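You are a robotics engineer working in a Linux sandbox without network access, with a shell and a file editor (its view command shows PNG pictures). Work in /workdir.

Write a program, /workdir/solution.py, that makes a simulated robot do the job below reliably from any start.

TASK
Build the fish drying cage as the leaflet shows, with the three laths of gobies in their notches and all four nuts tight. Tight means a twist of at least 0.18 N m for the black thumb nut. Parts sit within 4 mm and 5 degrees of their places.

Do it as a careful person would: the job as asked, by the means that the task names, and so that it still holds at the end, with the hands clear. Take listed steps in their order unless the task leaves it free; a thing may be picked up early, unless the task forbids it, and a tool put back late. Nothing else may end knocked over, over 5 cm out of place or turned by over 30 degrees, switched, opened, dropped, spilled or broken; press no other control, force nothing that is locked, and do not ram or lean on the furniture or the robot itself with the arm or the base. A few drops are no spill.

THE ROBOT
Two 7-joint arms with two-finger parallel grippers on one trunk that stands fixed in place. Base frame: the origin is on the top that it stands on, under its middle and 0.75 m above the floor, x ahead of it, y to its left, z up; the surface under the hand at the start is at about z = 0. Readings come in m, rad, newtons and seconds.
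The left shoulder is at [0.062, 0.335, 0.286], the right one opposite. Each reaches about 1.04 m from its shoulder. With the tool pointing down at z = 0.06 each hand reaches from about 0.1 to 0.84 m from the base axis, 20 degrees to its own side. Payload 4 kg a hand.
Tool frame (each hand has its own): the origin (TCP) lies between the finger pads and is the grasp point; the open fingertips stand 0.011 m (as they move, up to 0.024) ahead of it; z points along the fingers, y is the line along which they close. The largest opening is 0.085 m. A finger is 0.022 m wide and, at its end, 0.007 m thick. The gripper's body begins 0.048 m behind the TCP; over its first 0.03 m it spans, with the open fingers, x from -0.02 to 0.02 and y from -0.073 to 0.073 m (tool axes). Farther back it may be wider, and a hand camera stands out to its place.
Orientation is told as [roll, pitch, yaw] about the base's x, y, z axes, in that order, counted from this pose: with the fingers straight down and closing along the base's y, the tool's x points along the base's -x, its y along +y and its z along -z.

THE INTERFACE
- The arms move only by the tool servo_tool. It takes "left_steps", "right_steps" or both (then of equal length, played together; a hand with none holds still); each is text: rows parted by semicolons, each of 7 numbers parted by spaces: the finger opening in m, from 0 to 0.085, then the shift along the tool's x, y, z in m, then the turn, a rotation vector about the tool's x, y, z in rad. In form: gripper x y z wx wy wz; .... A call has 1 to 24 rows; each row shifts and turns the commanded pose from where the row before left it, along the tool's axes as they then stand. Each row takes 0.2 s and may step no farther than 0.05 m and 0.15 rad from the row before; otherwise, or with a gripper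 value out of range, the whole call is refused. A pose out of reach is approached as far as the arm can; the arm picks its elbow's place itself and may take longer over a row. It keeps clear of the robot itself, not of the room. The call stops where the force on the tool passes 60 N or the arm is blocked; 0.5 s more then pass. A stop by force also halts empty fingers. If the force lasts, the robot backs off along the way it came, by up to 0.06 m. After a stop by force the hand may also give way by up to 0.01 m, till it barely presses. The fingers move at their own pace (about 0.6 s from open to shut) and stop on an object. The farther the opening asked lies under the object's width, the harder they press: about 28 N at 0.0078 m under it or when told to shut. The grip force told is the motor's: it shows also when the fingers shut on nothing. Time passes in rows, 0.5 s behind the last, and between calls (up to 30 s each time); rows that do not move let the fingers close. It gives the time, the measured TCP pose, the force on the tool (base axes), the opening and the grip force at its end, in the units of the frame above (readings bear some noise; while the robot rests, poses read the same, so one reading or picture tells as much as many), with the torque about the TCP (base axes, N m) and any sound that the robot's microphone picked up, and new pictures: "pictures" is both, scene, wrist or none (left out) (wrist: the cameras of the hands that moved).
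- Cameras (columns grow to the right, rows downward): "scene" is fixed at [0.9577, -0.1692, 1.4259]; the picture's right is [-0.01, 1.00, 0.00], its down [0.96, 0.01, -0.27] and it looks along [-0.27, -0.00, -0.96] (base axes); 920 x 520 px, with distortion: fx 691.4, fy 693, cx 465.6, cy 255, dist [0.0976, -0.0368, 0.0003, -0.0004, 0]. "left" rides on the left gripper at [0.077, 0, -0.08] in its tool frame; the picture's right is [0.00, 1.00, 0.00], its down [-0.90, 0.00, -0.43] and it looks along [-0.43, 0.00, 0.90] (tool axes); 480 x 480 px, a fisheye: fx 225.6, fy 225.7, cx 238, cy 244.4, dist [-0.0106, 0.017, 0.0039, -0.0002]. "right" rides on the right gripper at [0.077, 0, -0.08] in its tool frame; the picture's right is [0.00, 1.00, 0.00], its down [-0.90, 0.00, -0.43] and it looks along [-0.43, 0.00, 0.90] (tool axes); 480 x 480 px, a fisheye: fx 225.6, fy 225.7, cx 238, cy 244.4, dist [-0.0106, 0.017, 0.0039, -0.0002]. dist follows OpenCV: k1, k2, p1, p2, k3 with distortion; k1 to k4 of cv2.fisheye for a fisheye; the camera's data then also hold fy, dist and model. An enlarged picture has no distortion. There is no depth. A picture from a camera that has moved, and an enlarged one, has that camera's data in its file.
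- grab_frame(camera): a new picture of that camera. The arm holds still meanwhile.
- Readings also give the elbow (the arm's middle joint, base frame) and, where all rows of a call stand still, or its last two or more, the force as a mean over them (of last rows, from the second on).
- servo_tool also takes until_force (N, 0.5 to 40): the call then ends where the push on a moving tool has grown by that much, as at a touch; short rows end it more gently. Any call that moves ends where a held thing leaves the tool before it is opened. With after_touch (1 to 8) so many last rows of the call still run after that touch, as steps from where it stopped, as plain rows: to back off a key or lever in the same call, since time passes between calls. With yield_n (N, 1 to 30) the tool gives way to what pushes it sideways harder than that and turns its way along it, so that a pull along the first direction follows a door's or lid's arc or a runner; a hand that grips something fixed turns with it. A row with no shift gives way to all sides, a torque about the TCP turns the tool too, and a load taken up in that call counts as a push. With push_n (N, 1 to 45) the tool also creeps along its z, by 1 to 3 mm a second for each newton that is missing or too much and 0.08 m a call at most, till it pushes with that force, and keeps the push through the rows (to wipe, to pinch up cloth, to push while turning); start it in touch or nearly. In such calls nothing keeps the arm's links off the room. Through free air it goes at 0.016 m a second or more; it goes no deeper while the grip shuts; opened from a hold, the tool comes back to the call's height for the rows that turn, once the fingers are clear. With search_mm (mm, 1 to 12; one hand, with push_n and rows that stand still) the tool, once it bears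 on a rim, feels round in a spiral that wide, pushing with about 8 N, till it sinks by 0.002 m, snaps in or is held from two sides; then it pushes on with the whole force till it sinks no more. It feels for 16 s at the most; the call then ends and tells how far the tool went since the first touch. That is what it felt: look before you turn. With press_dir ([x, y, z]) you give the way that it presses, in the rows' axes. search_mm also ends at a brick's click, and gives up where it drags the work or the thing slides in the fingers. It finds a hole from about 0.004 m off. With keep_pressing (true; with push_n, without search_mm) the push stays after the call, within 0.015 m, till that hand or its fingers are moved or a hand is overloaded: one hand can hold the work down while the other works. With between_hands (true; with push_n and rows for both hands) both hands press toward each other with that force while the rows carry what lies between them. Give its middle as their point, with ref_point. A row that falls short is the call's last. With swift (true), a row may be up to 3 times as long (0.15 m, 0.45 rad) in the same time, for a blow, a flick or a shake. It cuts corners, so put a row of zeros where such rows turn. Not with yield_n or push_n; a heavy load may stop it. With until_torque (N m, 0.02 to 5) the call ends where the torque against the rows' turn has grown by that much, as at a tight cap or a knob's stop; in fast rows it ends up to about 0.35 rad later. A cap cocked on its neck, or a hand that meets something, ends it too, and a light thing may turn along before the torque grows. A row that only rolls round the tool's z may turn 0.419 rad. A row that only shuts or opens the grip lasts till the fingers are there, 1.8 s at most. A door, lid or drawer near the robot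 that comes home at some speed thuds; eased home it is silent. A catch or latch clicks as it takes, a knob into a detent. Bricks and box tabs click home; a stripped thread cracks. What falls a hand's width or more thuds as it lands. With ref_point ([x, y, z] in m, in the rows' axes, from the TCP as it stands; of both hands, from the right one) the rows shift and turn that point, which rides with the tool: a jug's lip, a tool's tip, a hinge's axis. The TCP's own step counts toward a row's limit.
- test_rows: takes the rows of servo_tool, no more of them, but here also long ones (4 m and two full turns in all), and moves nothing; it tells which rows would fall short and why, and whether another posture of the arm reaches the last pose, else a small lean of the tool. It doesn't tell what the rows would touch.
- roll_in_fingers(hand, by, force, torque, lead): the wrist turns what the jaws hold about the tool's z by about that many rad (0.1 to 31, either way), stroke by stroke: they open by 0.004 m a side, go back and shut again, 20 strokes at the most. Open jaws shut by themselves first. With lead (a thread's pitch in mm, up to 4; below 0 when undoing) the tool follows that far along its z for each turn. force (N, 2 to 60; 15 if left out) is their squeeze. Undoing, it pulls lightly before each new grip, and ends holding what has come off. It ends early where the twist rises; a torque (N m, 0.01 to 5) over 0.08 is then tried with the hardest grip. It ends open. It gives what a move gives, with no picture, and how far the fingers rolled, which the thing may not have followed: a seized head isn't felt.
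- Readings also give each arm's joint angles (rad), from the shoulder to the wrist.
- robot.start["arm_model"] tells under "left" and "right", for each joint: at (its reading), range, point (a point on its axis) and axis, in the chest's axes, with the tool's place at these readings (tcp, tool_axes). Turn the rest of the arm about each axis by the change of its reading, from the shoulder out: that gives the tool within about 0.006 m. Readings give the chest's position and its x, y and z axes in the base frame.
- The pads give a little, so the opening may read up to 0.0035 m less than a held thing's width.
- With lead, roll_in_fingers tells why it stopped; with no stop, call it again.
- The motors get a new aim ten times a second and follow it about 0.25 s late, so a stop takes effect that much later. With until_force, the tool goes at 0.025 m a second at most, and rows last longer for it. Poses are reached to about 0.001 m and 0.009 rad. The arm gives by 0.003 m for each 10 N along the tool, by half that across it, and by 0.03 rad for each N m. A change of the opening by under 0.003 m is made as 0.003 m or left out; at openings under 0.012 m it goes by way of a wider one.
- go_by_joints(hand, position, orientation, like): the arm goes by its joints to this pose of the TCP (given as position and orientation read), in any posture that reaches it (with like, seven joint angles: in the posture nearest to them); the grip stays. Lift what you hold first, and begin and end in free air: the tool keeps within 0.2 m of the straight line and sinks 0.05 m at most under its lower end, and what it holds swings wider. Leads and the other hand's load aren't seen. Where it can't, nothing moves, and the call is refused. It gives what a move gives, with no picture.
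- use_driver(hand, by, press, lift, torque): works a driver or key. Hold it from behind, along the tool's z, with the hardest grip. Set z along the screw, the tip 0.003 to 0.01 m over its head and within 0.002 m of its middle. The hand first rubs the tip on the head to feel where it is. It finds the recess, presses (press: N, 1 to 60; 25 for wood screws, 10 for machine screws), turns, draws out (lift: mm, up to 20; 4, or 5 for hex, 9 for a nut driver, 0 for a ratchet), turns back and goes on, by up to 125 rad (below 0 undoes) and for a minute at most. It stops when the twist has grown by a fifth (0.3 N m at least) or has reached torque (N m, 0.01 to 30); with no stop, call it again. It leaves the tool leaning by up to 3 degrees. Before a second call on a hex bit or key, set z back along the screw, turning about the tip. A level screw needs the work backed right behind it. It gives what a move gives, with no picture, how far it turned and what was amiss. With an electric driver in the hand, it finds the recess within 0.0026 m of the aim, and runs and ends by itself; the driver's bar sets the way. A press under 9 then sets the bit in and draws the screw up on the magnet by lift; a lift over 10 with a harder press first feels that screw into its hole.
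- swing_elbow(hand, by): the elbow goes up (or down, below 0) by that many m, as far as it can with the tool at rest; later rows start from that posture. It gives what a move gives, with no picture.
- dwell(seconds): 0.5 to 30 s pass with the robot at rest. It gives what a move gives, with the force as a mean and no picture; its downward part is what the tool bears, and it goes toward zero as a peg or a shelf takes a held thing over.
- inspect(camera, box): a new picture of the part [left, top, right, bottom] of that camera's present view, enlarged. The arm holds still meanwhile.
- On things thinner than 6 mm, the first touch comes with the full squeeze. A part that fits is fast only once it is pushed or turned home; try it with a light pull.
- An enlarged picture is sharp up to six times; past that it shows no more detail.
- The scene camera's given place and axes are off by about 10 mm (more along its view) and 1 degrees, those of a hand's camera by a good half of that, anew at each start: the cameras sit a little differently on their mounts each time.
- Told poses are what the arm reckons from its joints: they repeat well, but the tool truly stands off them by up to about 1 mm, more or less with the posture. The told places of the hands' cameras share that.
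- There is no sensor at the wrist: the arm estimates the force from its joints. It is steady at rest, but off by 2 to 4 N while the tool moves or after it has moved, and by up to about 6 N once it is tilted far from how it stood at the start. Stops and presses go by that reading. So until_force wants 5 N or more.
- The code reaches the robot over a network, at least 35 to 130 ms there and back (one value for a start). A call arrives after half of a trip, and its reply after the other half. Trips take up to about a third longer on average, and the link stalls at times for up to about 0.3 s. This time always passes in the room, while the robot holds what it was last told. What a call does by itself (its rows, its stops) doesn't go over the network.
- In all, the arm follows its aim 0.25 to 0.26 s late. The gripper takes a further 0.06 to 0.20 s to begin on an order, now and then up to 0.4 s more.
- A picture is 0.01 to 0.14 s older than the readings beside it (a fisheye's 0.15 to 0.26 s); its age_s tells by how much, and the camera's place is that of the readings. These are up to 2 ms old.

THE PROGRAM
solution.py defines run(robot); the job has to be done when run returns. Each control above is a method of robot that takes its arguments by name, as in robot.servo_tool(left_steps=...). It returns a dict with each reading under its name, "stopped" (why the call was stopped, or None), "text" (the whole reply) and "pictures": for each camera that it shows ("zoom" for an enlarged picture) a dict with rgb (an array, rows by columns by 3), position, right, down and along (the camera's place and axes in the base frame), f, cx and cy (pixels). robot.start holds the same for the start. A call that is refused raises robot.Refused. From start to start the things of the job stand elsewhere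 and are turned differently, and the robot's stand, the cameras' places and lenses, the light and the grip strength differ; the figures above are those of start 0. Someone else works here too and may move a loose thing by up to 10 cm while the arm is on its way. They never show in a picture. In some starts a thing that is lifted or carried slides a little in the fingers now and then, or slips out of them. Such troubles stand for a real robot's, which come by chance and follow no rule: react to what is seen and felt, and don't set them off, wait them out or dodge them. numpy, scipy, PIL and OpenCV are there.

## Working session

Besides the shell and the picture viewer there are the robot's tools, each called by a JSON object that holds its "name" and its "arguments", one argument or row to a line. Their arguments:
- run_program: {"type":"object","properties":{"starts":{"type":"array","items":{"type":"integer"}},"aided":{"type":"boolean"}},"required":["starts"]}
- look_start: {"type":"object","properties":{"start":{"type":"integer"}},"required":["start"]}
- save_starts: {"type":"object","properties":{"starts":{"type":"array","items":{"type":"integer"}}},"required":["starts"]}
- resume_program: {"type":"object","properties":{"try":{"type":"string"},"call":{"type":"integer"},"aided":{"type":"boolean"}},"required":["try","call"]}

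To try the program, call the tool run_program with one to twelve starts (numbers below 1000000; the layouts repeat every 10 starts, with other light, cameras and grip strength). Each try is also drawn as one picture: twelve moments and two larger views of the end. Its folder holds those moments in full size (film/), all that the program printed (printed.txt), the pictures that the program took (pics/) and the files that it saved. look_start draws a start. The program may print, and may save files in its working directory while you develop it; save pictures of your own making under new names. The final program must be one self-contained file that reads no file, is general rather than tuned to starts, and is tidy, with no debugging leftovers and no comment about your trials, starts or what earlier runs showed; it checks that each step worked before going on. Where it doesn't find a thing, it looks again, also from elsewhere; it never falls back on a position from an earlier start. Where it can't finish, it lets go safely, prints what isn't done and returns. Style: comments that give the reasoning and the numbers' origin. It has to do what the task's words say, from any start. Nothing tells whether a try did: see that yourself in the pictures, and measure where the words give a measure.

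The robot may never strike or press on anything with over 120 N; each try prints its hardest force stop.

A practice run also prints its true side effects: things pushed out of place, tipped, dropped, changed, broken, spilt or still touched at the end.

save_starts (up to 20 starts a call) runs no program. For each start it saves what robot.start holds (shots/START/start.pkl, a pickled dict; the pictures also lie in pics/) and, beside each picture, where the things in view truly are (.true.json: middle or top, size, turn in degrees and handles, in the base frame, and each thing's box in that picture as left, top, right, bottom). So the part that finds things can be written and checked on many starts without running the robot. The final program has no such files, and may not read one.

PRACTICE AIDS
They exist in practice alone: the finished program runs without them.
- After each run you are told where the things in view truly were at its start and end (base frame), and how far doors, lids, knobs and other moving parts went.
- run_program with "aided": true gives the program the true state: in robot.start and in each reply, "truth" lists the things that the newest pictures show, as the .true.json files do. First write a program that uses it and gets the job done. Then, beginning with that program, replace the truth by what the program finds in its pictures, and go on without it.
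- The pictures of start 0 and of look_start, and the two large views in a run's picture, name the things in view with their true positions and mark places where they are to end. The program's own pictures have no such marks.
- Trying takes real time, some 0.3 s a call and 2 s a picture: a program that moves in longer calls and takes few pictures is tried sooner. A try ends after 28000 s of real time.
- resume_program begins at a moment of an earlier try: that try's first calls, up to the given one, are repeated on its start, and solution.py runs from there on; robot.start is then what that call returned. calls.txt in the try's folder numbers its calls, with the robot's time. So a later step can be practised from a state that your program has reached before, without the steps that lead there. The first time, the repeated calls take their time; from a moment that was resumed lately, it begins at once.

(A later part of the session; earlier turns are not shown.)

{"name": "run_program", "arguments": {
  "starts": [300,301,302,303,304,305,306,308,309,310,311,312],
  "aided": false
}}

```text
start 300: the program ran to its end; ended at 2276 s after 1116 calls; force stops 0; side effects: none; picture: runs/040_start300/film.png
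truly, at the start (base frame, m): grooved post middle [0.608, -0.28, 0.076], turned 90.0 degrees; grooved post middle [0.608, -0.21, 0.076], turned 180.0 degrees; grooved post middle [0.608, -0.14, 0.076], turned 90.0 degrees; grooved post middle [0.608, -0.07, 0.076], turned 180.0 degrees; long gauze panel middle [0.423, -0.465, 0.074], turned 90.0 degrees; long gauze panel middle [0.498, -0.465, 0.074], turned 90.0 degrees; short gauze panel middle [0.572, -0.445, 0.075], turned 90.0 degrees; short gauze panel middle [0.647, -0.445, 0.075], turned 90.0 degrees; lath of gobies middle [0.675, 0.11, 0.07], turned 180.0 degrees; lath of gobies middle [0.63, 0.11, 0.07], turned 180.0 degrees; lath of gobies middle [0.585, 0.11, 0.07], turned 180.0 degrees; cage roof middle [0.46, 0.11, 0.025], turned 90.0 degrees; black thumb nut middle [0.67, -0.28, 0.016], turned 90.0 degrees; black thumb nut middle [0.67, -0.21, 0.016], turned 90.0 degrees; black thumb nut middle [0.67, -0.14, 0.016], turned 90.0 degrees; black thumb nut middle [0.67, -0.07, 0.016], turned 90.0 degrees
truly, at the end (base frame, m): grooved post middle [0.536, -0.275, 0.095], turned 92.0 degrees; grooved post middle [0.539, -0.075, 0.095], turned 179.0 degrees; grooved post middle [0.406, -0.273, 0.095], turned 0.0 degrees; grooved post middle [0.409, -0.073, 0.095], turned -91.0 degrees; long gauze panel middle [0.407, -0.173, 0.095], turned -91.0 degrees; long gauze panel middle [0.537, -0.175, 0.095], turned 89.0 degrees; short gauze panel middle [0.473, -0.075, 0.095], turned 179.0 degrees; short gauze panel middle [0.471, -0.275, 0.095], turned 178.0 degrees; lath of gobies middle [0.472, -0.175, 0.107], turned -91.0 degrees; lath of gobies middle [0.47, -0.228, 0.107], turned -91.0 degrees;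 lath of gobies middle [0.472, -0.119, 0.107], turned -91.0 degrees; cage roof middle [0.473, -0.175, 0.179], turned 89.0 degrees; black thumb nut middle [0.539, -0.076, 0.18], turned 93.0 degrees; black thumb nut middle [0.409, -0.074, 0.18], turned 101.0 degrees; black thumb nut middle [0.536, -0.276, 0.18], turned 60.0 degrees; black thumb nut middle [0.406, -0.274, 0.18], turned 5.0 degrees
Setback: the long panel slipped out of the right hand
Setback: the lath slipped out of the left hand
The cage is built and all four nuts are tight.

start 301: the program ran to its end; ended at 1850 s after 862 calls; force stops 0; side effects: none; picture: runs/040_start301/film.png
truly, at the start (base frame, m): grooved post middle [0.608, -0.08, 0.076], turned 90.0 degrees; grooved post middle [0.608, -0.01, 0.076], turned 180.0 degrees; grooved post middle [0.608, 0.06, 0.076], turned 90.0 degrees; grooved post middle [0.608, 0.13, 0.076], turned 180.0 degrees; long gauze panel middle [0.424, -0.265, 0.074], turned 90.0 degrees; long gauze panel middle [0.499, -0.265, 0.074], turned 90.0 degrees; short gauze panel middle [0.572, -0.245, 0.075], turned 90.0 degrees; short gauze panel middle [0.647, -0.245, 0.075], turned 90.0 degrees; lath of gobies middle [0.675, 0.31, 0.07], turned 180.0 degrees; lath of gobies middle [0.63, 0.31, 0.07], turned 180.0 degrees; lath of gobies middle [0.585, 0.31, 0.07], turned 180.0 degrees; cage roof middle [0.46, 0.31, 0.025], turned 90.0 degrees; black thumb nut middle [0.67, -0.08, 0.016], turned 90.0 degrees; black thumb nut middle [0.67, -0.01, 0.016], turned 90.0 degrees; black thumb nut middle [0.67, 0.06, 0.016], turned 90.0 degrees; black thumb nut middle [0.67, 0.13, 0.016], turned 90.0 degrees
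truly, at the end (base frame, m): grooved post middle [0.537, -0.076, 0.095], turned 90.0 degrees; grooved post middle [0.407, -0.075, 0.095], turned -1.0 degrees; grooved post middle [0.537, 0.125, 0.095], turned 179.0 degrees; long gauze panel middle [0.536, 0.024, 0.095], turned 90.0 degrees; short gauze panel middle [0.472, 0.124, 0.095], turned 0.0 degrees; short gauze panel middle [0.471, -0.075, 0.095], turned 0.0 degrees; lath of gobies middle [0.471, -0.031, 0.107], turned -90.0 degrees; lath of gobies middle [0.472, 0.024, 0.107], turned -90.0 degrees; cage roof middle [0.472, 0.024, 0.179], turned 90.0 degrees; black thumb nut middle [0.407, -0.075, 0.18], turned 103.0 degrees; black thumb nut middle [0.537, -0.075, 0.18], turned 57.0 degrees; black thumb nut middle [0.537, 0.125, 0.18], turned 57.0 degrees; black thumb nut middle [0.407, 0.125, 0.18], turned 16.0 degrees; scrap tray middle [0.565, -0.645, 0.014], turned 90.0 degrees; fish drying cage leaflet middle [0.247, 0.331, 0.133], turned 93.0 degrees; hand seamer leaflet middle [0.291, -0.875, 0.133], turned 90.0 degrees
The cage is built and all four nuts are tight.

start 302: the program ran to its end; ended at 2146 s after 1019 calls; force stops 0; side effects: none; picture: runs/040_start302/film.png
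truly, at the start (base frame, m): grooved post middle [0.608, -0.08, 0.076], turned 90.0 degrees; grooved post middle [0.608, -0.01, 0.076], turned 180.0 degrees; grooved post middle [0.608, 0.06, 0.076], turned 90.0 degrees; grooved post middle [0.608, 0.13, 0.076], turned 180.0 degrees; long gauze panel middle [0.424, -0.265, 0.074], turned 90.0 degrees; long gauze panel middle [0.499, -0.265, 0.074], turned 90.0 degrees; short gauze panel middle [0.572, -0.245, 0.075], turned 90.0 degrees; short gauze panel middle [0.647, -0.245, 0.075], turned 90.0 degrees; lath of gobies middle [0.675, 0.31, 0.07], turned 180.0 degrees; lath of gobies middle [0.63, 0.31, 0.07], turned 180.0 degrees; lath of gobies middle [0.585, 0.31, 0.07], turned 180.0 degrees; cage roof middle [0.46, 0.31, 0.025], turned 90.0 degrees; black thumb nut middle [0.67, -0.08, 0.016], turned 90.0 degrees; black thumb nut middle [0.67, -0.01, 0.016], turned 90.0 degrees; black thumb nut middle [0.67, 0.06, 0.016], turned 90.0 degrees; black thumb nut middle [0.67, 0.13, 0.016], turned 90.0 degrees
truly, at the end (base frame, m): grooved post middle [0.537, -0.075, 0.095], turned 90.0 degrees; grooved post middle [0.407, -0.074, 0.095], turned 1.0 degrees; grooved post middle [0.536, 0.126, 0.095], turned -180.0 degrees; long gauze panel middle [0.536, 0.025, 0.095], turned 90.0 degrees; short gauze panel middle [0.471, 0.126, 0.095], turned 0.0 degrees; short gauze panel middle [0.472, -0.074, 0.095], turned 180.0 degrees; lath of gobies middle [0.471, 0.025, 0.107], turned -90.0 degrees; lath of gobies middle [0.471, -0.029, 0.107], turned -90.0 degrees; cage roof middle [0.472, 0.025, 0.179], turned 91.0 degrees; black thumb nut middle [0.408, -0.075, 0.18], turned 57.0 degrees; black thumb nut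 middle [0.538, -0.074, 0.18], turned 58.0 degrees; black thumb nut middle [0.537, 0.126, 0.18], turned 58.0 degrees; black thumb nut middle [0.407, 0.125, 0.18], turned 17.0 degrees; scrap tray middle [0.565, -0.645, 0.014], turned 90.0 degrees; hand seamer leaflet middle [0.291, -0.875, 0.133], turned 90.0 degrees; fish drying cage leaflet middle [0.24, 0.262, 0.133], turned 84.0 degrees
Setback: the short panel slipped out of the right hand
The cage is built and all four nuts are tight.

start 303: the program ran to its end; ended at 1777 s after 849 calls; force stops 0; side effects: none; picture: runs/040_start303/film.png
truly, at the start (base frame, m): grooved post middle [0.608, -0.28, 0.076], turned 90.0 degrees; grooved post middle [0.608, -0.21, 0.076], turned 180.0 degrees; grooved post middle [0.608, -0.14, 0.076], turned 90.0 degrees; grooved post middle [0.608, -0.07, 0.076], turned 180.0 degrees; long gauze panel middle [0.423, -0.465, 0.074], turned 90.0 degrees; long gauze panel middle [0.498, -0.465, 0.074], turned 90.0 degrees; short gauze panel middle [0.572, -0.445, 0.075], turned 90.0 degrees; short gauze panel middle [0.647, -0.445, 0.075], turned 90.0 degrees; lath of gobies middle [0.675, 0.11, 0.07], turned 180.0 degrees; lath of gobies middle [0.63, 0.11, 0.07], turned 180.0 degrees; lath of gobies middle [0.585, 0.11, 0.07], turned 180.0 degrees; cage roof middle [0.46, 0.11, 0.025], turned 90.0 degrees; black thumb nut middle [0.67, -0.28, 0.016], turned 90.0 degrees; black thumb nut middle [0.67, -0.21, 0.016], turned 90.0 degrees; black thumb nut middle [0.67, -0.14, 0.016], turned 90.0 degrees; black thumb nut middle [0.67, -0.07, 0.016], turned 90.0 degrees
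truly, at the end (base frame, m): grooved post middle [0.536, -0.275, 0.095], turned 92.0 degrees; grooved post middle [0.538, -0.076, 0.095], turned 178.0 degrees; grooved post middle [0.406, -0.274, 0.095], turned -1.0 degrees; grooved post middle [0.408, -0.074, 0.095], turned -91.0 degrees; long gauze panel middle [0.536, -0.175, 0.095], turned -91.0 degrees; long gauze panel middle [0.406, -0.173, 0.095], turned -91.0 degrees; short gauze panel middle [0.471, -0.274, 0.095], turned 179.0 degrees; short gauze panel middle [0.473, -0.075, 0.095], turned 179.0 degrees; lath of gobies middle [0.47, -0.228, 0.107], turned 89.0 degrees; lath of gobies middle [0.471, -0.174, 0.107], turned -91.0 degrees; lath of gobies middle [0.472, -0.119, 0.107], turned -91.0 degrees; cage roof middle [0.473, -0.175, 0.179], turned 89.0 degrees; black thumb nut middle [0.536, -0.276, 0.18], turned 62.0 degrees; black thumb nut middle [0.539, -0.076, 0.18], turned 105.0 degrees; black thumb nut middle [0.406, -0.274, 0.18], turned 64.0 degrees; black thumb nut middle [0.409, -0.074, 0.18], turned 55.0 degrees
The cage is built and all four nuts are tight.

start 304: the program ran to its end; ended at 1777 s after 842 calls; force stops 0; side effects: none; picture: runs/040_start304/film.png
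truly, at the start (base frame, m): grooved post middle [0.608, -0.28, 0.076], turned 90.0 degrees; grooved post middle [0.608, -0.21, 0.076], turned 180.0 degrees; grooved post middle [0.608, -0.14, 0.076], turned 90.0 degrees; grooved post middle [0.608, -0.07, 0.076], turned 180.0 degrees; long gauze panel middle [0.423, -0.465, 0.074], turned 90.0 degrees; long gauze panel middle [0.498, -0.465, 0.074], turned 90.0 degrees; short gauze panel middle [0.572, -0.445, 0.075], turned 90.0 degrees; short gauze panel middle [0.647, -0.445, 0.075], turned 90.0 degrees; lath of gobies middle [0.675, 0.11, 0.07], turned 180.0 degrees; lath of gobies middle [0.63, 0.11, 0.07], turned 180.0 degrees; lath of gobies middle [0.585, 0.11, 0.07], turned 180.0 degrees; cage roof middle [0.46, 0.11, 0.025], turned 90.0 degrees; black thumb nut middle [0.67, -0.28, 0.016], turned 90.0 degrees; black thumb nut middle [0.67, -0.21, 0.016], turned 90.0 degrees; black thumb nut middle [0.67, -0.14, 0.016], turned 90.0 degrees; black thumb nut middle [0.67, -0.07, 0.016], turned 90.0 degrees
truly, at the end (base frame, m): grooved post middle [0.538, -0.276, 0.095], turned 89.0 degrees; grooved post middle [0.411, -0.074, 0.095], turned -89.0 degrees; grooved post middle [0.407, -0.274, 0.095], turned 0.0 degrees; grooved post middle [0.541, -0.076, 0.095], turned 179.0 degrees; long gauze panel middle [0.409, -0.174, 0.095], turned -91.0 degrees; long gauze panel middle [0.54, -0.176, 0.095], turned -91.0 degrees; short gauze panel middle [0.476, -0.074, 0.095], turned 179.0 degrees; short gauze panel middle [0.472, -0.275, 0.095], turned 179.0 degrees; lath of gobies middle [0.474, -0.175, 0.107], turned -91.0 degrees; lath of gobies middle [0.473, -0.229, 0.107], turned 89.0 degrees;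 lath of gobies middle [0.476, -0.121, 0.107], turned -91.0 degrees; cage roof middle [0.475, -0.175, 0.179], turned 89.0 degrees; black thumb nut middle [0.54, -0.076, 0.18], turned 102.0 degrees; black thumb nut middle [0.408, -0.274, 0.18], turned 53.0 degrees; black thumb nut middle [0.538, -0.276, 0.18], turned 64.0 degrees; black thumb nut middle [0.41, -0.074, 0.18], turned 54.0 degrees
The cage is built and all four nuts are tight.

start 305: the program ran to its end; ended at 2270 s after 1049 calls; force stops 0; side effects: none; picture: runs/040_start305/film.png
truly, at the start (base frame, m): grooved post middle [0.608, -0.28, 0.076], turned 90.0 degrees; grooved post middle [0.608, -0.21, 0.076], turned 180.0 degrees; grooved post middle [0.608, -0.14, 0.076], turned 90.0 degrees; grooved post middle [0.608, -0.07, 0.076], turned 180.0 degrees; long gauze panel middle [0.424, -0.465, 0.074], turned 90.0 degrees; long gauze panel middle [0.499, -0.465, 0.074], turned 90.0 degrees; short gauze panel middle [0.572, -0.445, 0.075], turned 90.0 degrees; short gauze panel middle [0.647, -0.445, 0.075], turned 90.0 degrees; lath of gobies middle [0.675, 0.11, 0.07], turned 180.0 degrees; lath of gobies middle [0.63, 0.11, 0.07], turned 180.0 degrees; lath of gobies middle [0.585, 0.11, 0.07], turned 180.0 degrees; cage roof middle [0.46, 0.11, 0.025], turned 90.0 degrees; black thumb nut middle [0.67, -0.28, 0.016], turned 90.0 degrees; black thumb nut middle [0.67, -0.21, 0.016], turned 90.0 degrees; black thumb nut middle [0.67, -0.14, 0.016], turned 90.0 degrees; black thumb nut middle [0.67, -0.07, 0.016], turned 90.0 degrees
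truly, at the end (base frame, m): grooved post middle [0.536, -0.275, 0.095], turned 91.0 degrees; grooved post middle [0.54, -0.076, 0.095], turned 179.0 degrees; grooved post middle [0.407, -0.274, 0.095], turned 0.0 degrees; grooved post middle [0.409, -0.074, 0.095], turned -91.0 degrees; long gauze panel middle [0.408, -0.173, 0.095], turned -91.0 degrees; long gauze panel middle [0.537, -0.175, 0.095], turned -91.0 degrees; short gauze panel middle [0.474, -0.074, 0.095], turned 180.0 degrees; short gauze panel middle [0.472, -0.274, 0.095], turned 179.0 degrees; lath of gobies middle [0.473, -0.175, 0.107], turned -91.0 degrees; lath of gobies middle [0.472, -0.228, 0.107], turned 89.0 degrees; lath of gobies middle [0.473, -0.119, 0.107], turned -91.0 degrees; cage roof middle [0.473, -0.176, 0.179], turned 89.0 degrees; black thumb nut middle [0.407, -0.274, 0.18], turned 59.0 degrees; black thumb nut middle [0.54, -0.076, 0.18], turned 100.0 degrees; black thumb nut middle [0.537, -0.276, 0.18], turned 60.0 degrees; black thumb nut middle [0.41, -0.074, 0.18], turned 58.0 degrees
Setback: the lath slipped out of the left hand
Setback: the lath slipped out of the right hand
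The cage is built and all four nuts are tight.

start 306: the program ran to its end; ended at 1825 s after 886 calls; force stops 0; side effects: none; picture: runs/040_start306/film.png
truly, at the start (base frame, m): grooved post middle [0.608, -0.08, 0.076], turned 90.0 degrees; grooved post middle [0.608, -0.01, 0.076], turned 180.0 degrees; grooved post middle [0.608, 0.06, 0.076], turned 90.0 degrees; grooved post middle [0.608, 0.13, 0.076], turned 180.0 degrees; long gauze panel middle [0.424, -0.265, 0.074], turned 90.0 degrees; long gauze panel middle [0.499, -0.265, 0.074], turned 90.0 degrees; short gauze panel middle [0.572, -0.245, 0.075], turned 90.0 degrees; short gauze panel middle [0.647, -0.245, 0.075], turned 90.0 degrees; lath of gobies middle [0.675, 0.31, 0.07], turned 180.0 degrees; lath of gobies middle [0.63, 0.31, 0.07], turned 180.0 degrees; lath of gobies middle [0.585, 0.31, 0.07], turned 180.0 degrees; cage roof middle [0.46, 0.31, 0.025], turned 90.0 degrees; black thumb nut middle [0.67, -0.08, 0.016], turned 90.0 degrees; black thumb nut middle [0.67, -0.01, 0.016], turned 90.0 degrees; black thumb nut middle [0.67, 0.06, 0.016], turned 90.0 degrees; black thumb nut middle [0.67, 0.13, 0.016], turned 90.0 degrees
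truly, at the end (base frame, m): grooved post middle [0.536, -0.074, 0.095], turned 91.0 degrees; grooved post middle [0.406, -0.075, 0.095], turned 0.0 degrees; grooved post middle [0.536, 0.126, 0.095], turned 178.0 degrees; long gauze panel middle [0.535, 0.025, 0.095], turned 90.0 degrees; short gauze panel middle [0.471, -0.074, 0.095], turned 0.0 degrees; short gauze panel middle [0.471, 0.126, 0.095], turned 0.0 degrees; lath of gobies middle [0.47, 0.025, 0.107], turned -90.0 degrees; lath of gobies middle [0.47, -0.03, 0.107], turned -90.0 degrees; cage roof middle [0.471, 0.026, 0.179], turned 90.0 degrees; black thumb nut middle [0.407, -0.075, 0.18], turned 108.0 degrees; black thumb nut middle [0.537, -0.075, 0.18], turned 58.0 degrees; black thumb nut middle [0.537, 0.125, 0.18], turned 48.0 degrees; black thumb nut middle [0.407, 0.125, 0.18], turned 4.0 degrees; scrap tray middle [0.565, -0.645, 0.014], turned 90.0 degrees; fish drying cage leaflet middle [0.245, 0.327, 0.133], turned 92.0 degrees; hand seamer leaflet middle [0.291, -0.875, 0.133], turned 90.0 degrees
The cage is built and all four nuts are tight.

start 308: the program ran to its end; ended at 1862 s after 890 calls; force stops 0; side effects: none; picture: runs/040_start308/film.png
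truly, at the start (base frame, m): grooved post middle [0.608, -0.28, 0.076], turned 90.0 degrees; grooved post middle [0.608, -0.21, 0.076], turned 180.0 degrees; grooved post middle [0.608, -0.14, 0.076], turned 90.0 degrees; grooved post middle [0.608, -0.07, 0.076], turned 180.0 degrees; long gauze panel middle [0.423, -0.465, 0.074], turned 90.0 degrees; long gauze panel middle [0.498, -0.465, 0.074], turned 90.0 degrees; short gauze panel middle [0.572, -0.445, 0.075], turned 90.0 degrees; short gauze panel middle [0.647, -0.445, 0.075], turned 90.0 degrees; lath of gobies middle [0.675, 0.11, 0.07], turned 180.0 degrees; lath of gobies middle [0.63, 0.11, 0.07], turned 180.0 degrees; lath of gobies middle [0.585, 0.11, 0.07], turned 180.0 degrees; cage roof middle [0.46, 0.11, 0.025], turned 90.0 degrees; black thumb nut middle [0.67, -0.28, 0.016], turned 90.0 degrees; black thumb nut middle [0.67, -0.21, 0.016], turned 90.0 degrees; black thumb nut middle [0.67, -0.14, 0.016], turned 90.0 degrees; black thumb nut middle [0.67, -0.07, 0.016], turned 90.0 degrees
truly, at the end (base frame, m): grooved post middle [0.537, -0.275, 0.095], turned 93.0 degrees; grooved post middle [0.408, -0.074, 0.095], turned -90.0 degrees; grooved post middle [0.407, -0.274, 0.095], turned 0.0 degrees; grooved post middle [0.538, -0.076, 0.095], turned 180.0 degrees; long gauze panel middle [0.408, -0.175, 0.095], turned -90.0 degrees; long gauze panel middle [0.537, -0.176, 0.095], turned -90.0 degrees; short gauze panel middle [0.472, -0.075, 0.095], turned 179.0 degrees; short gauze panel middle [0.472, -0.275, 0.095], turned 179.0 degrees; lath of gobies middle [0.472, -0.176, 0.107], turned -90.0 degrees; lath of gobies middle [0.473, -0.231, 0.107], turned 90.0 degrees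; lath of gobies middle [0.472, -0.121, 0.107], turned -91.0 degrees; cage roof middle [0.473, -0.175, 0.179], turned 90.0 degrees; black thumb nut middle [0.407, -0.275, 0.18], turned 56.0 degrees; black thumb nut middle [0.409, -0.075, 0.18], turned 104.0 degrees; black thumb nut middle [0.537, -0.275, 0.18], turned 54.0 degrees; black thumb nut middle [0.539, -0.075, 0.18], turned 40.0 degrees
The cage is built and all four nuts are tight.

start 309: the program ran to its end; ended at 1994 s after 934 calls; force stops 0; side effects: none; picture: runs/040_start309/film.png
truly, at the start (base frame, m): grooved post middle [0.608, -0.28, 0.076], turned 90.0 degrees; grooved post middle [0.608, -0.21, 0.076], turned 180.0 degrees; grooved post middle [0.608, -0.14, 0.076], turned 90.0 degrees; grooved post middle [0.608, -0.07, 0.076], turned 180.0 degrees; long gauze panel middle [0.424, -0.465, 0.074], turned 90.0 degrees; long gauze panel middle [0.499, -0.465, 0.074], turned 90.0 degrees; short gauze panel middle [0.572, -0.445, 0.075], turned 90.0 degrees; short gauze panel middle [0.647, -0.445, 0.075], turned 90.0 degrees; lath of gobies middle [0.675, 0.11, 0.07], turned 180.0 degrees; lath of gobies middle [0.63, 0.11, 0.07], turned 180.0 degrees; lath of gobies middle [0.585, 0.11, 0.07], turned 180.0 degrees; cage roof middle [0.46, 0.11, 0.025], turned 90.0 degrees; black thumb nut middle [0.67, -0.28, 0.016], turned 90.0 degrees; black thumb nut middle [0.67, -0.21, 0.016], turned 90.0 degrees; black thumb nut middle [0.67, -0.14, 0.016], turned 90.0 degrees; black thumb nut middle [0.67, -0.07, 0.016], turned 90.0 degrees
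truly, at the end (base frame, m): grooved post middle [0.539, -0.275, 0.095], turned 90.0 degrees; grooved post middle [0.408, -0.075, 0.095], turned -89.0 degrees; grooved post middle [0.409, -0.275, 0.095], turned 0.0 degrees; grooved post middle [0.537, -0.075, 0.095], turned 178.0 degrees; long gauze panel middle [0.538, -0.174, 0.095], turned -89.0 degrees; short gauze panel middle [0.473, -0.074, 0.095], turned -180.0 degrees; short gauze panel middle [0.474, -0.274, 0.095], turned -180.0 degrees; lath of gobies middle [0.474, -0.228, 0.107], turned 90.0 degrees; cage roof middle [0.474, -0.175, 0.179], turned 90.0 degrees; black thumb nut middle [0.409, -0.275, 0.18], turned 60.0 degrees; black thumb nut middle [0.538, -0.075, 0.18], turned 110.0 degrees; black thumb nut middle [0.539, -0.275, 0.18], turned 63.0 degrees; black thumb nut middle [0.408, -0.075, 0.18], turned -179.0 degrees; scrap tray middle [0.565, -0.845, 0.014], turned 90.0 degrees
Setback: the nut is not where it was
The cage is built and all four nuts are tight.

start 310: the program ran to its end; ended at 1946 s after 915 calls; force stops 0; side effects: none; picture: runs/040_start310/film.png
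truly, at the start (base frame, m): grooved post middle [0.608, -0.28, 0.076], turned 90.0 degrees; grooved post middle [0.608, -0.21, 0.076], turned 180.0 degrees; grooved post middle [0.608, -0.14, 0.076], turned 90.0 degrees; grooved post middle [0.608, -0.07, 0.076], turned 180.0 degrees; long gauze panel middle [0.423, -0.465, 0.074], turned 90.0 degrees; long gauze panel middle [0.498, -0.465, 0.074], turned 90.0 degrees; short gauze panel middle [0.572, -0.445, 0.075], turned 90.0 degrees; short gauze panel middle [0.647, -0.445, 0.075], turned 90.0 degrees; lath of gobies middle [0.675, 0.11, 0.07], turned 180.0 degrees; lath of gobies middle [0.63, 0.11, 0.07], turned 180.0 degrees; lath of gobies middle [0.585, 0.11, 0.07], turned 180.0 degrees; cage roof middle [0.46, 0.11, 0.025], turned 90.0 degrees; black thumb nut middle [0.67, -0.28, 0.016], turned 90.0 degrees; black thumb nut middle [0.67, -0.21, 0.016], turned 90.0 degrees; black thumb nut middle [0.67, -0.14, 0.016], turned 90.0 degrees; black thumb nut middle [0.67, -0.07, 0.016], turned 90.0 degrees
truly, at the end (base frame, m): grooved post middle [0.539, -0.274, 0.095], turned 92.0 degrees; grooved post middle [0.537, -0.075, 0.095], turned 178.0 degrees; grooved post middle [0.408, -0.276, 0.095], turned 1.0 degrees; grooved post middle [0.407, -0.076, 0.095], turned -90.0 degrees; long gauze panel middle [0.537, -0.175, 0.095], turned -90.0 degrees; short gauze panel middle [0.473, -0.275, 0.095], turned -180.0 degrees; short gauze panel middle [0.472, -0.075, 0.095], turned -179.0 degrees; lath of gobies middle [0.472, -0.175, 0.107], turned -90.0 degrees; lath of gobies middle [0.472, -0.229, 0.107], turned 90.0 degrees; lath of gobies middle [0.472, -0.121, 0.107], turned -89.0 degrees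; cage roof middle [0.473, -0.175, 0.179], turned 90.0 degrees; black thumb nut middle [0.538, -0.075, 0.18], turned 107.0 degrees; black thumb nut middle [0.409, -0.275, 0.18], turned 66.0 degrees; black thumb nut middle [0.539, -0.275, 0.18], turned 56.0 degrees; black thumb nut middle [0.408, -0.075, 0.18], turned 51.0 degrees; scrap tray middle [0.565, -0.845, 0.014], turned 90.0 degrees
Setback: the roof is not where it was
The cage is built and all four nuts are tight.

start 311: the program ran to its end; ended at 2016 s after 942 calls; force stops 0; side effects: none; picture: runs/040_start311/film.png
truly, at the start (base frame, m): grooved post middle [0.608, -0.08, 0.076], turned 90.0 degrees; grooved post middle [0.608, -0.01, 0.076], turned 180.0 degrees; grooved post middle [0.608, 0.06, 0.076], turned 90.0 degrees; grooved post middle [0.608, 0.13, 0.076], turned 180.0 degrees; long gauze panel middle [0.424, -0.265, 0.074], turned 90.0 degrees; long gauze panel middle [0.499, -0.265, 0.074], turned 90.0 degrees; short gauze panel middle [0.572, -0.245, 0.075], turned 90.0 degrees; short gauze panel middle [0.647, -0.245, 0.075], turned 90.0 degrees; lath of gobies middle [0.675, 0.31, 0.07], turned 180.0 degrees; lath of gobies middle [0.63, 0.31, 0.07], turned 180.0 degrees; lath of gobies middle [0.585, 0.31, 0.07], turned 180.0 degrees; cage roof middle [0.46, 0.31, 0.025], turned 90.0 degrees; black thumb nut middle [0.67, -0.08, 0.016], turned 90.0 degrees; black thumb nut middle [0.67, -0.01, 0.016], turned 90.0 degrees; black thumb nut middle [0.67, 0.06, 0.016], turned 90.0 degrees; black thumb nut middle [0.67, 0.13, 0.016], turned 90.0 degrees
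truly, at the end (base frame, m): grooved post middle [0.537, -0.075, 0.095], turned 90.0 degrees; grooved post middle [0.408, -0.075, 0.095], turned 0.0 degrees; grooved post middle [0.538, 0.125, 0.095], turned -180.0 degrees; long gauze panel middle [0.537, 0.025, 0.095], turned 90.0 degrees; short gauze panel middle [0.473, 0.125, 0.095], turned 1.0 degrees; short gauze panel middle [0.473, -0.074, 0.095], turned 0.0 degrees; lath of gobies middle [0.473, -0.03, 0.107], turned -90.0 degrees; lath of gobies middle [0.473, 0.025, 0.107], turned -90.0 degrees; cage roof middle [0.473, 0.026, 0.179], turned 90.0 degrees; black thumb nut middle [0.538, -0.074, 0.18], turned 91.0 degrees; black thumb nut middle [0.408, 0.125, 0.18], turned 53.0 degrees; black thumb nut middle [0.538, 0.126, 0.18], turned 52.0 degrees; black thumb nut middle [0.408, -0.075, 0.18], turned 47.0 degrees; scrap tray middle [0.565, -0.645, 0.014], turned 90.0 degrees; fish drying cage leaflet middle [0.247, 0.331, 0.133], turned 93.0 degrees; hand seamer leaflet middle [0.291, -0.875, 0.133], turned 90.0 degrees
Setback: the nut slipped out of the left hand
The cage is built and all four nuts are tight.

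start 312: the program ran to its end; ended at 1918 s after 885 calls; force stops 0; side effects: none; picture: runs/040_start312/film.png
truly, at the start (base frame, m): grooved post middle [0.608, -0.08, 0.076], turned 90.0 degrees; grooved post middle [0.608, -0.01, 0.076], turned 180.0 degrees; grooved post middle [0.608, 0.06, 0.076], turned 90.0 degrees; grooved post middle [0.608, 0.13, 0.076], turned 180.0 degrees; long gauze panel middle [0.424, -0.265, 0.074], turned 90.0 degrees; long gauze panel middle [0.499, -0.265, 0.074], turned 90.0 degrees; short gauze panel middle [0.572, -0.245, 0.075], turned 90.0 degrees; short gauze panel middle [0.647, -0.245, 0.075], turned 90.0 degrees; lath of gobies middle [0.675, 0.31, 0.07], turned 180.0 degrees; lath of gobies middle [0.63, 0.31, 0.07], turned 180.0 degrees; lath of gobies middle [0.585, 0.31, 0.07], turned 180.0 degrees; cage roof middle [0.46, 0.31, 0.025], turned 90.0 degrees; black thumb nut middle [0.67, -0.08, 0.016], turned 90.0 degrees; black thumb nut middle [0.67, -0.01, 0.016], turned 90.0 degrees; black thumb nut middle [0.67, 0.06, 0.016], turned 90.0 degrees; black thumb nut middle [0.67, 0.13, 0.016], turned 90.0 degrees
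truly, at the end (base frame, m): grooved post middle [0.536, -0.074, 0.095], turned 89.0 degrees; grooved post middle [0.406, -0.074, 0.095], turned 2.0 degrees; grooved post middle [0.536, 0.126, 0.095], turned 180.0 degrees; long gauze panel middle [0.535, 0.027, 0.095], turned 90.0 degrees; short gauze panel middle [0.47, 0.126, 0.095], turned 0.0 degrees; short gauze panel middle [0.47, -0.073, 0.095], turned -1.0 degrees; lath of gobies middle [0.471, -0.028, 0.107], turned -90.0 degrees; lath of gobies middle [0.469, 0.026, 0.107], turned -90.0 degrees; cage roof middle [0.471, 0.026, 0.179], turned 90.0 degrees; black thumb nut middle [0.406, -0.074, 0.18], turned 55.0 degrees; black thumb nut middle [0.536, -0.074, 0.18], turned 57.0 degrees; black thumb nut middle [0.536, 0.126, 0.18], turned 54.0 degrees; black thumb nut middle [0.406, 0.126, 0.18], turned 21.0 degrees; scrap tray middle [0.565, -0.645, 0.014], turned 90.0 degrees; hand seamer leaflet middle [0.291, -0.875, 0.133], turned 90.0 degrees; fish drying cage leaflet middle [0.236, 0.261, 0.133], turned 85.0 degrees
The cage is built and all four nuts are tight.
```

```bash
cd /workdir && cp solution.py dev/fallback_040.py && ls runs/040_start309 runs/040_start309/film && grep -n "roll_in" runs/040_start309/calls.txt | head -20; cat runs/040_start309/printed.txt; ls runs/040_start309/pics | tail -12
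```

```text
runs/040_start309:
calls.txt
film
film.png
pics
printed.txt
solution.py

runs/040_start309/film:
00_0s.png
01_68s.png
02_114s.png
03_161s.png
04_258s.png
05_359s.png
06_565s.png
07_847s.png
08_1149s.png
09_1371s.png
10_1731s.png
11_1994s.png
623:623 847.2 s roll_in_fingers
624:624 918.8 s roll_in_fingers
625:625 969.9 s roll_in_fingers
660:660 1076.6 s roll_in_fingers
661:661 1149.3 s roll_in_fingers
662:662 1189.3 s roll_in_fingers
699:699 1299.4 s roll_in_fingers
700:700 1371.2 s roll_in_fingers
701:701 1419.7 s roll_in_fingers
848:848 1730.8 s roll_in_fingers
849:849 1791.4 s roll_in_fingers
850:850 1844.4 s roll_in_fingers
868:868 1879.8 s roll_in_fingers
886:886 1912.3 s roll_in_fingers
904:904 1944.7 s roll_in_fingers
922:922 1977.4 s roll_in_fingers
Setback: the nut is not where it was
The cage is built and all four nuts are tight.
977_zoom.json
977_zoom.png
980_right.json
980_right.png
988_right.json
988_right.png
989_zoom.json
989_zoom.png
991_right.json
991_right.png
992_zoom.json
992_zoom.png
```

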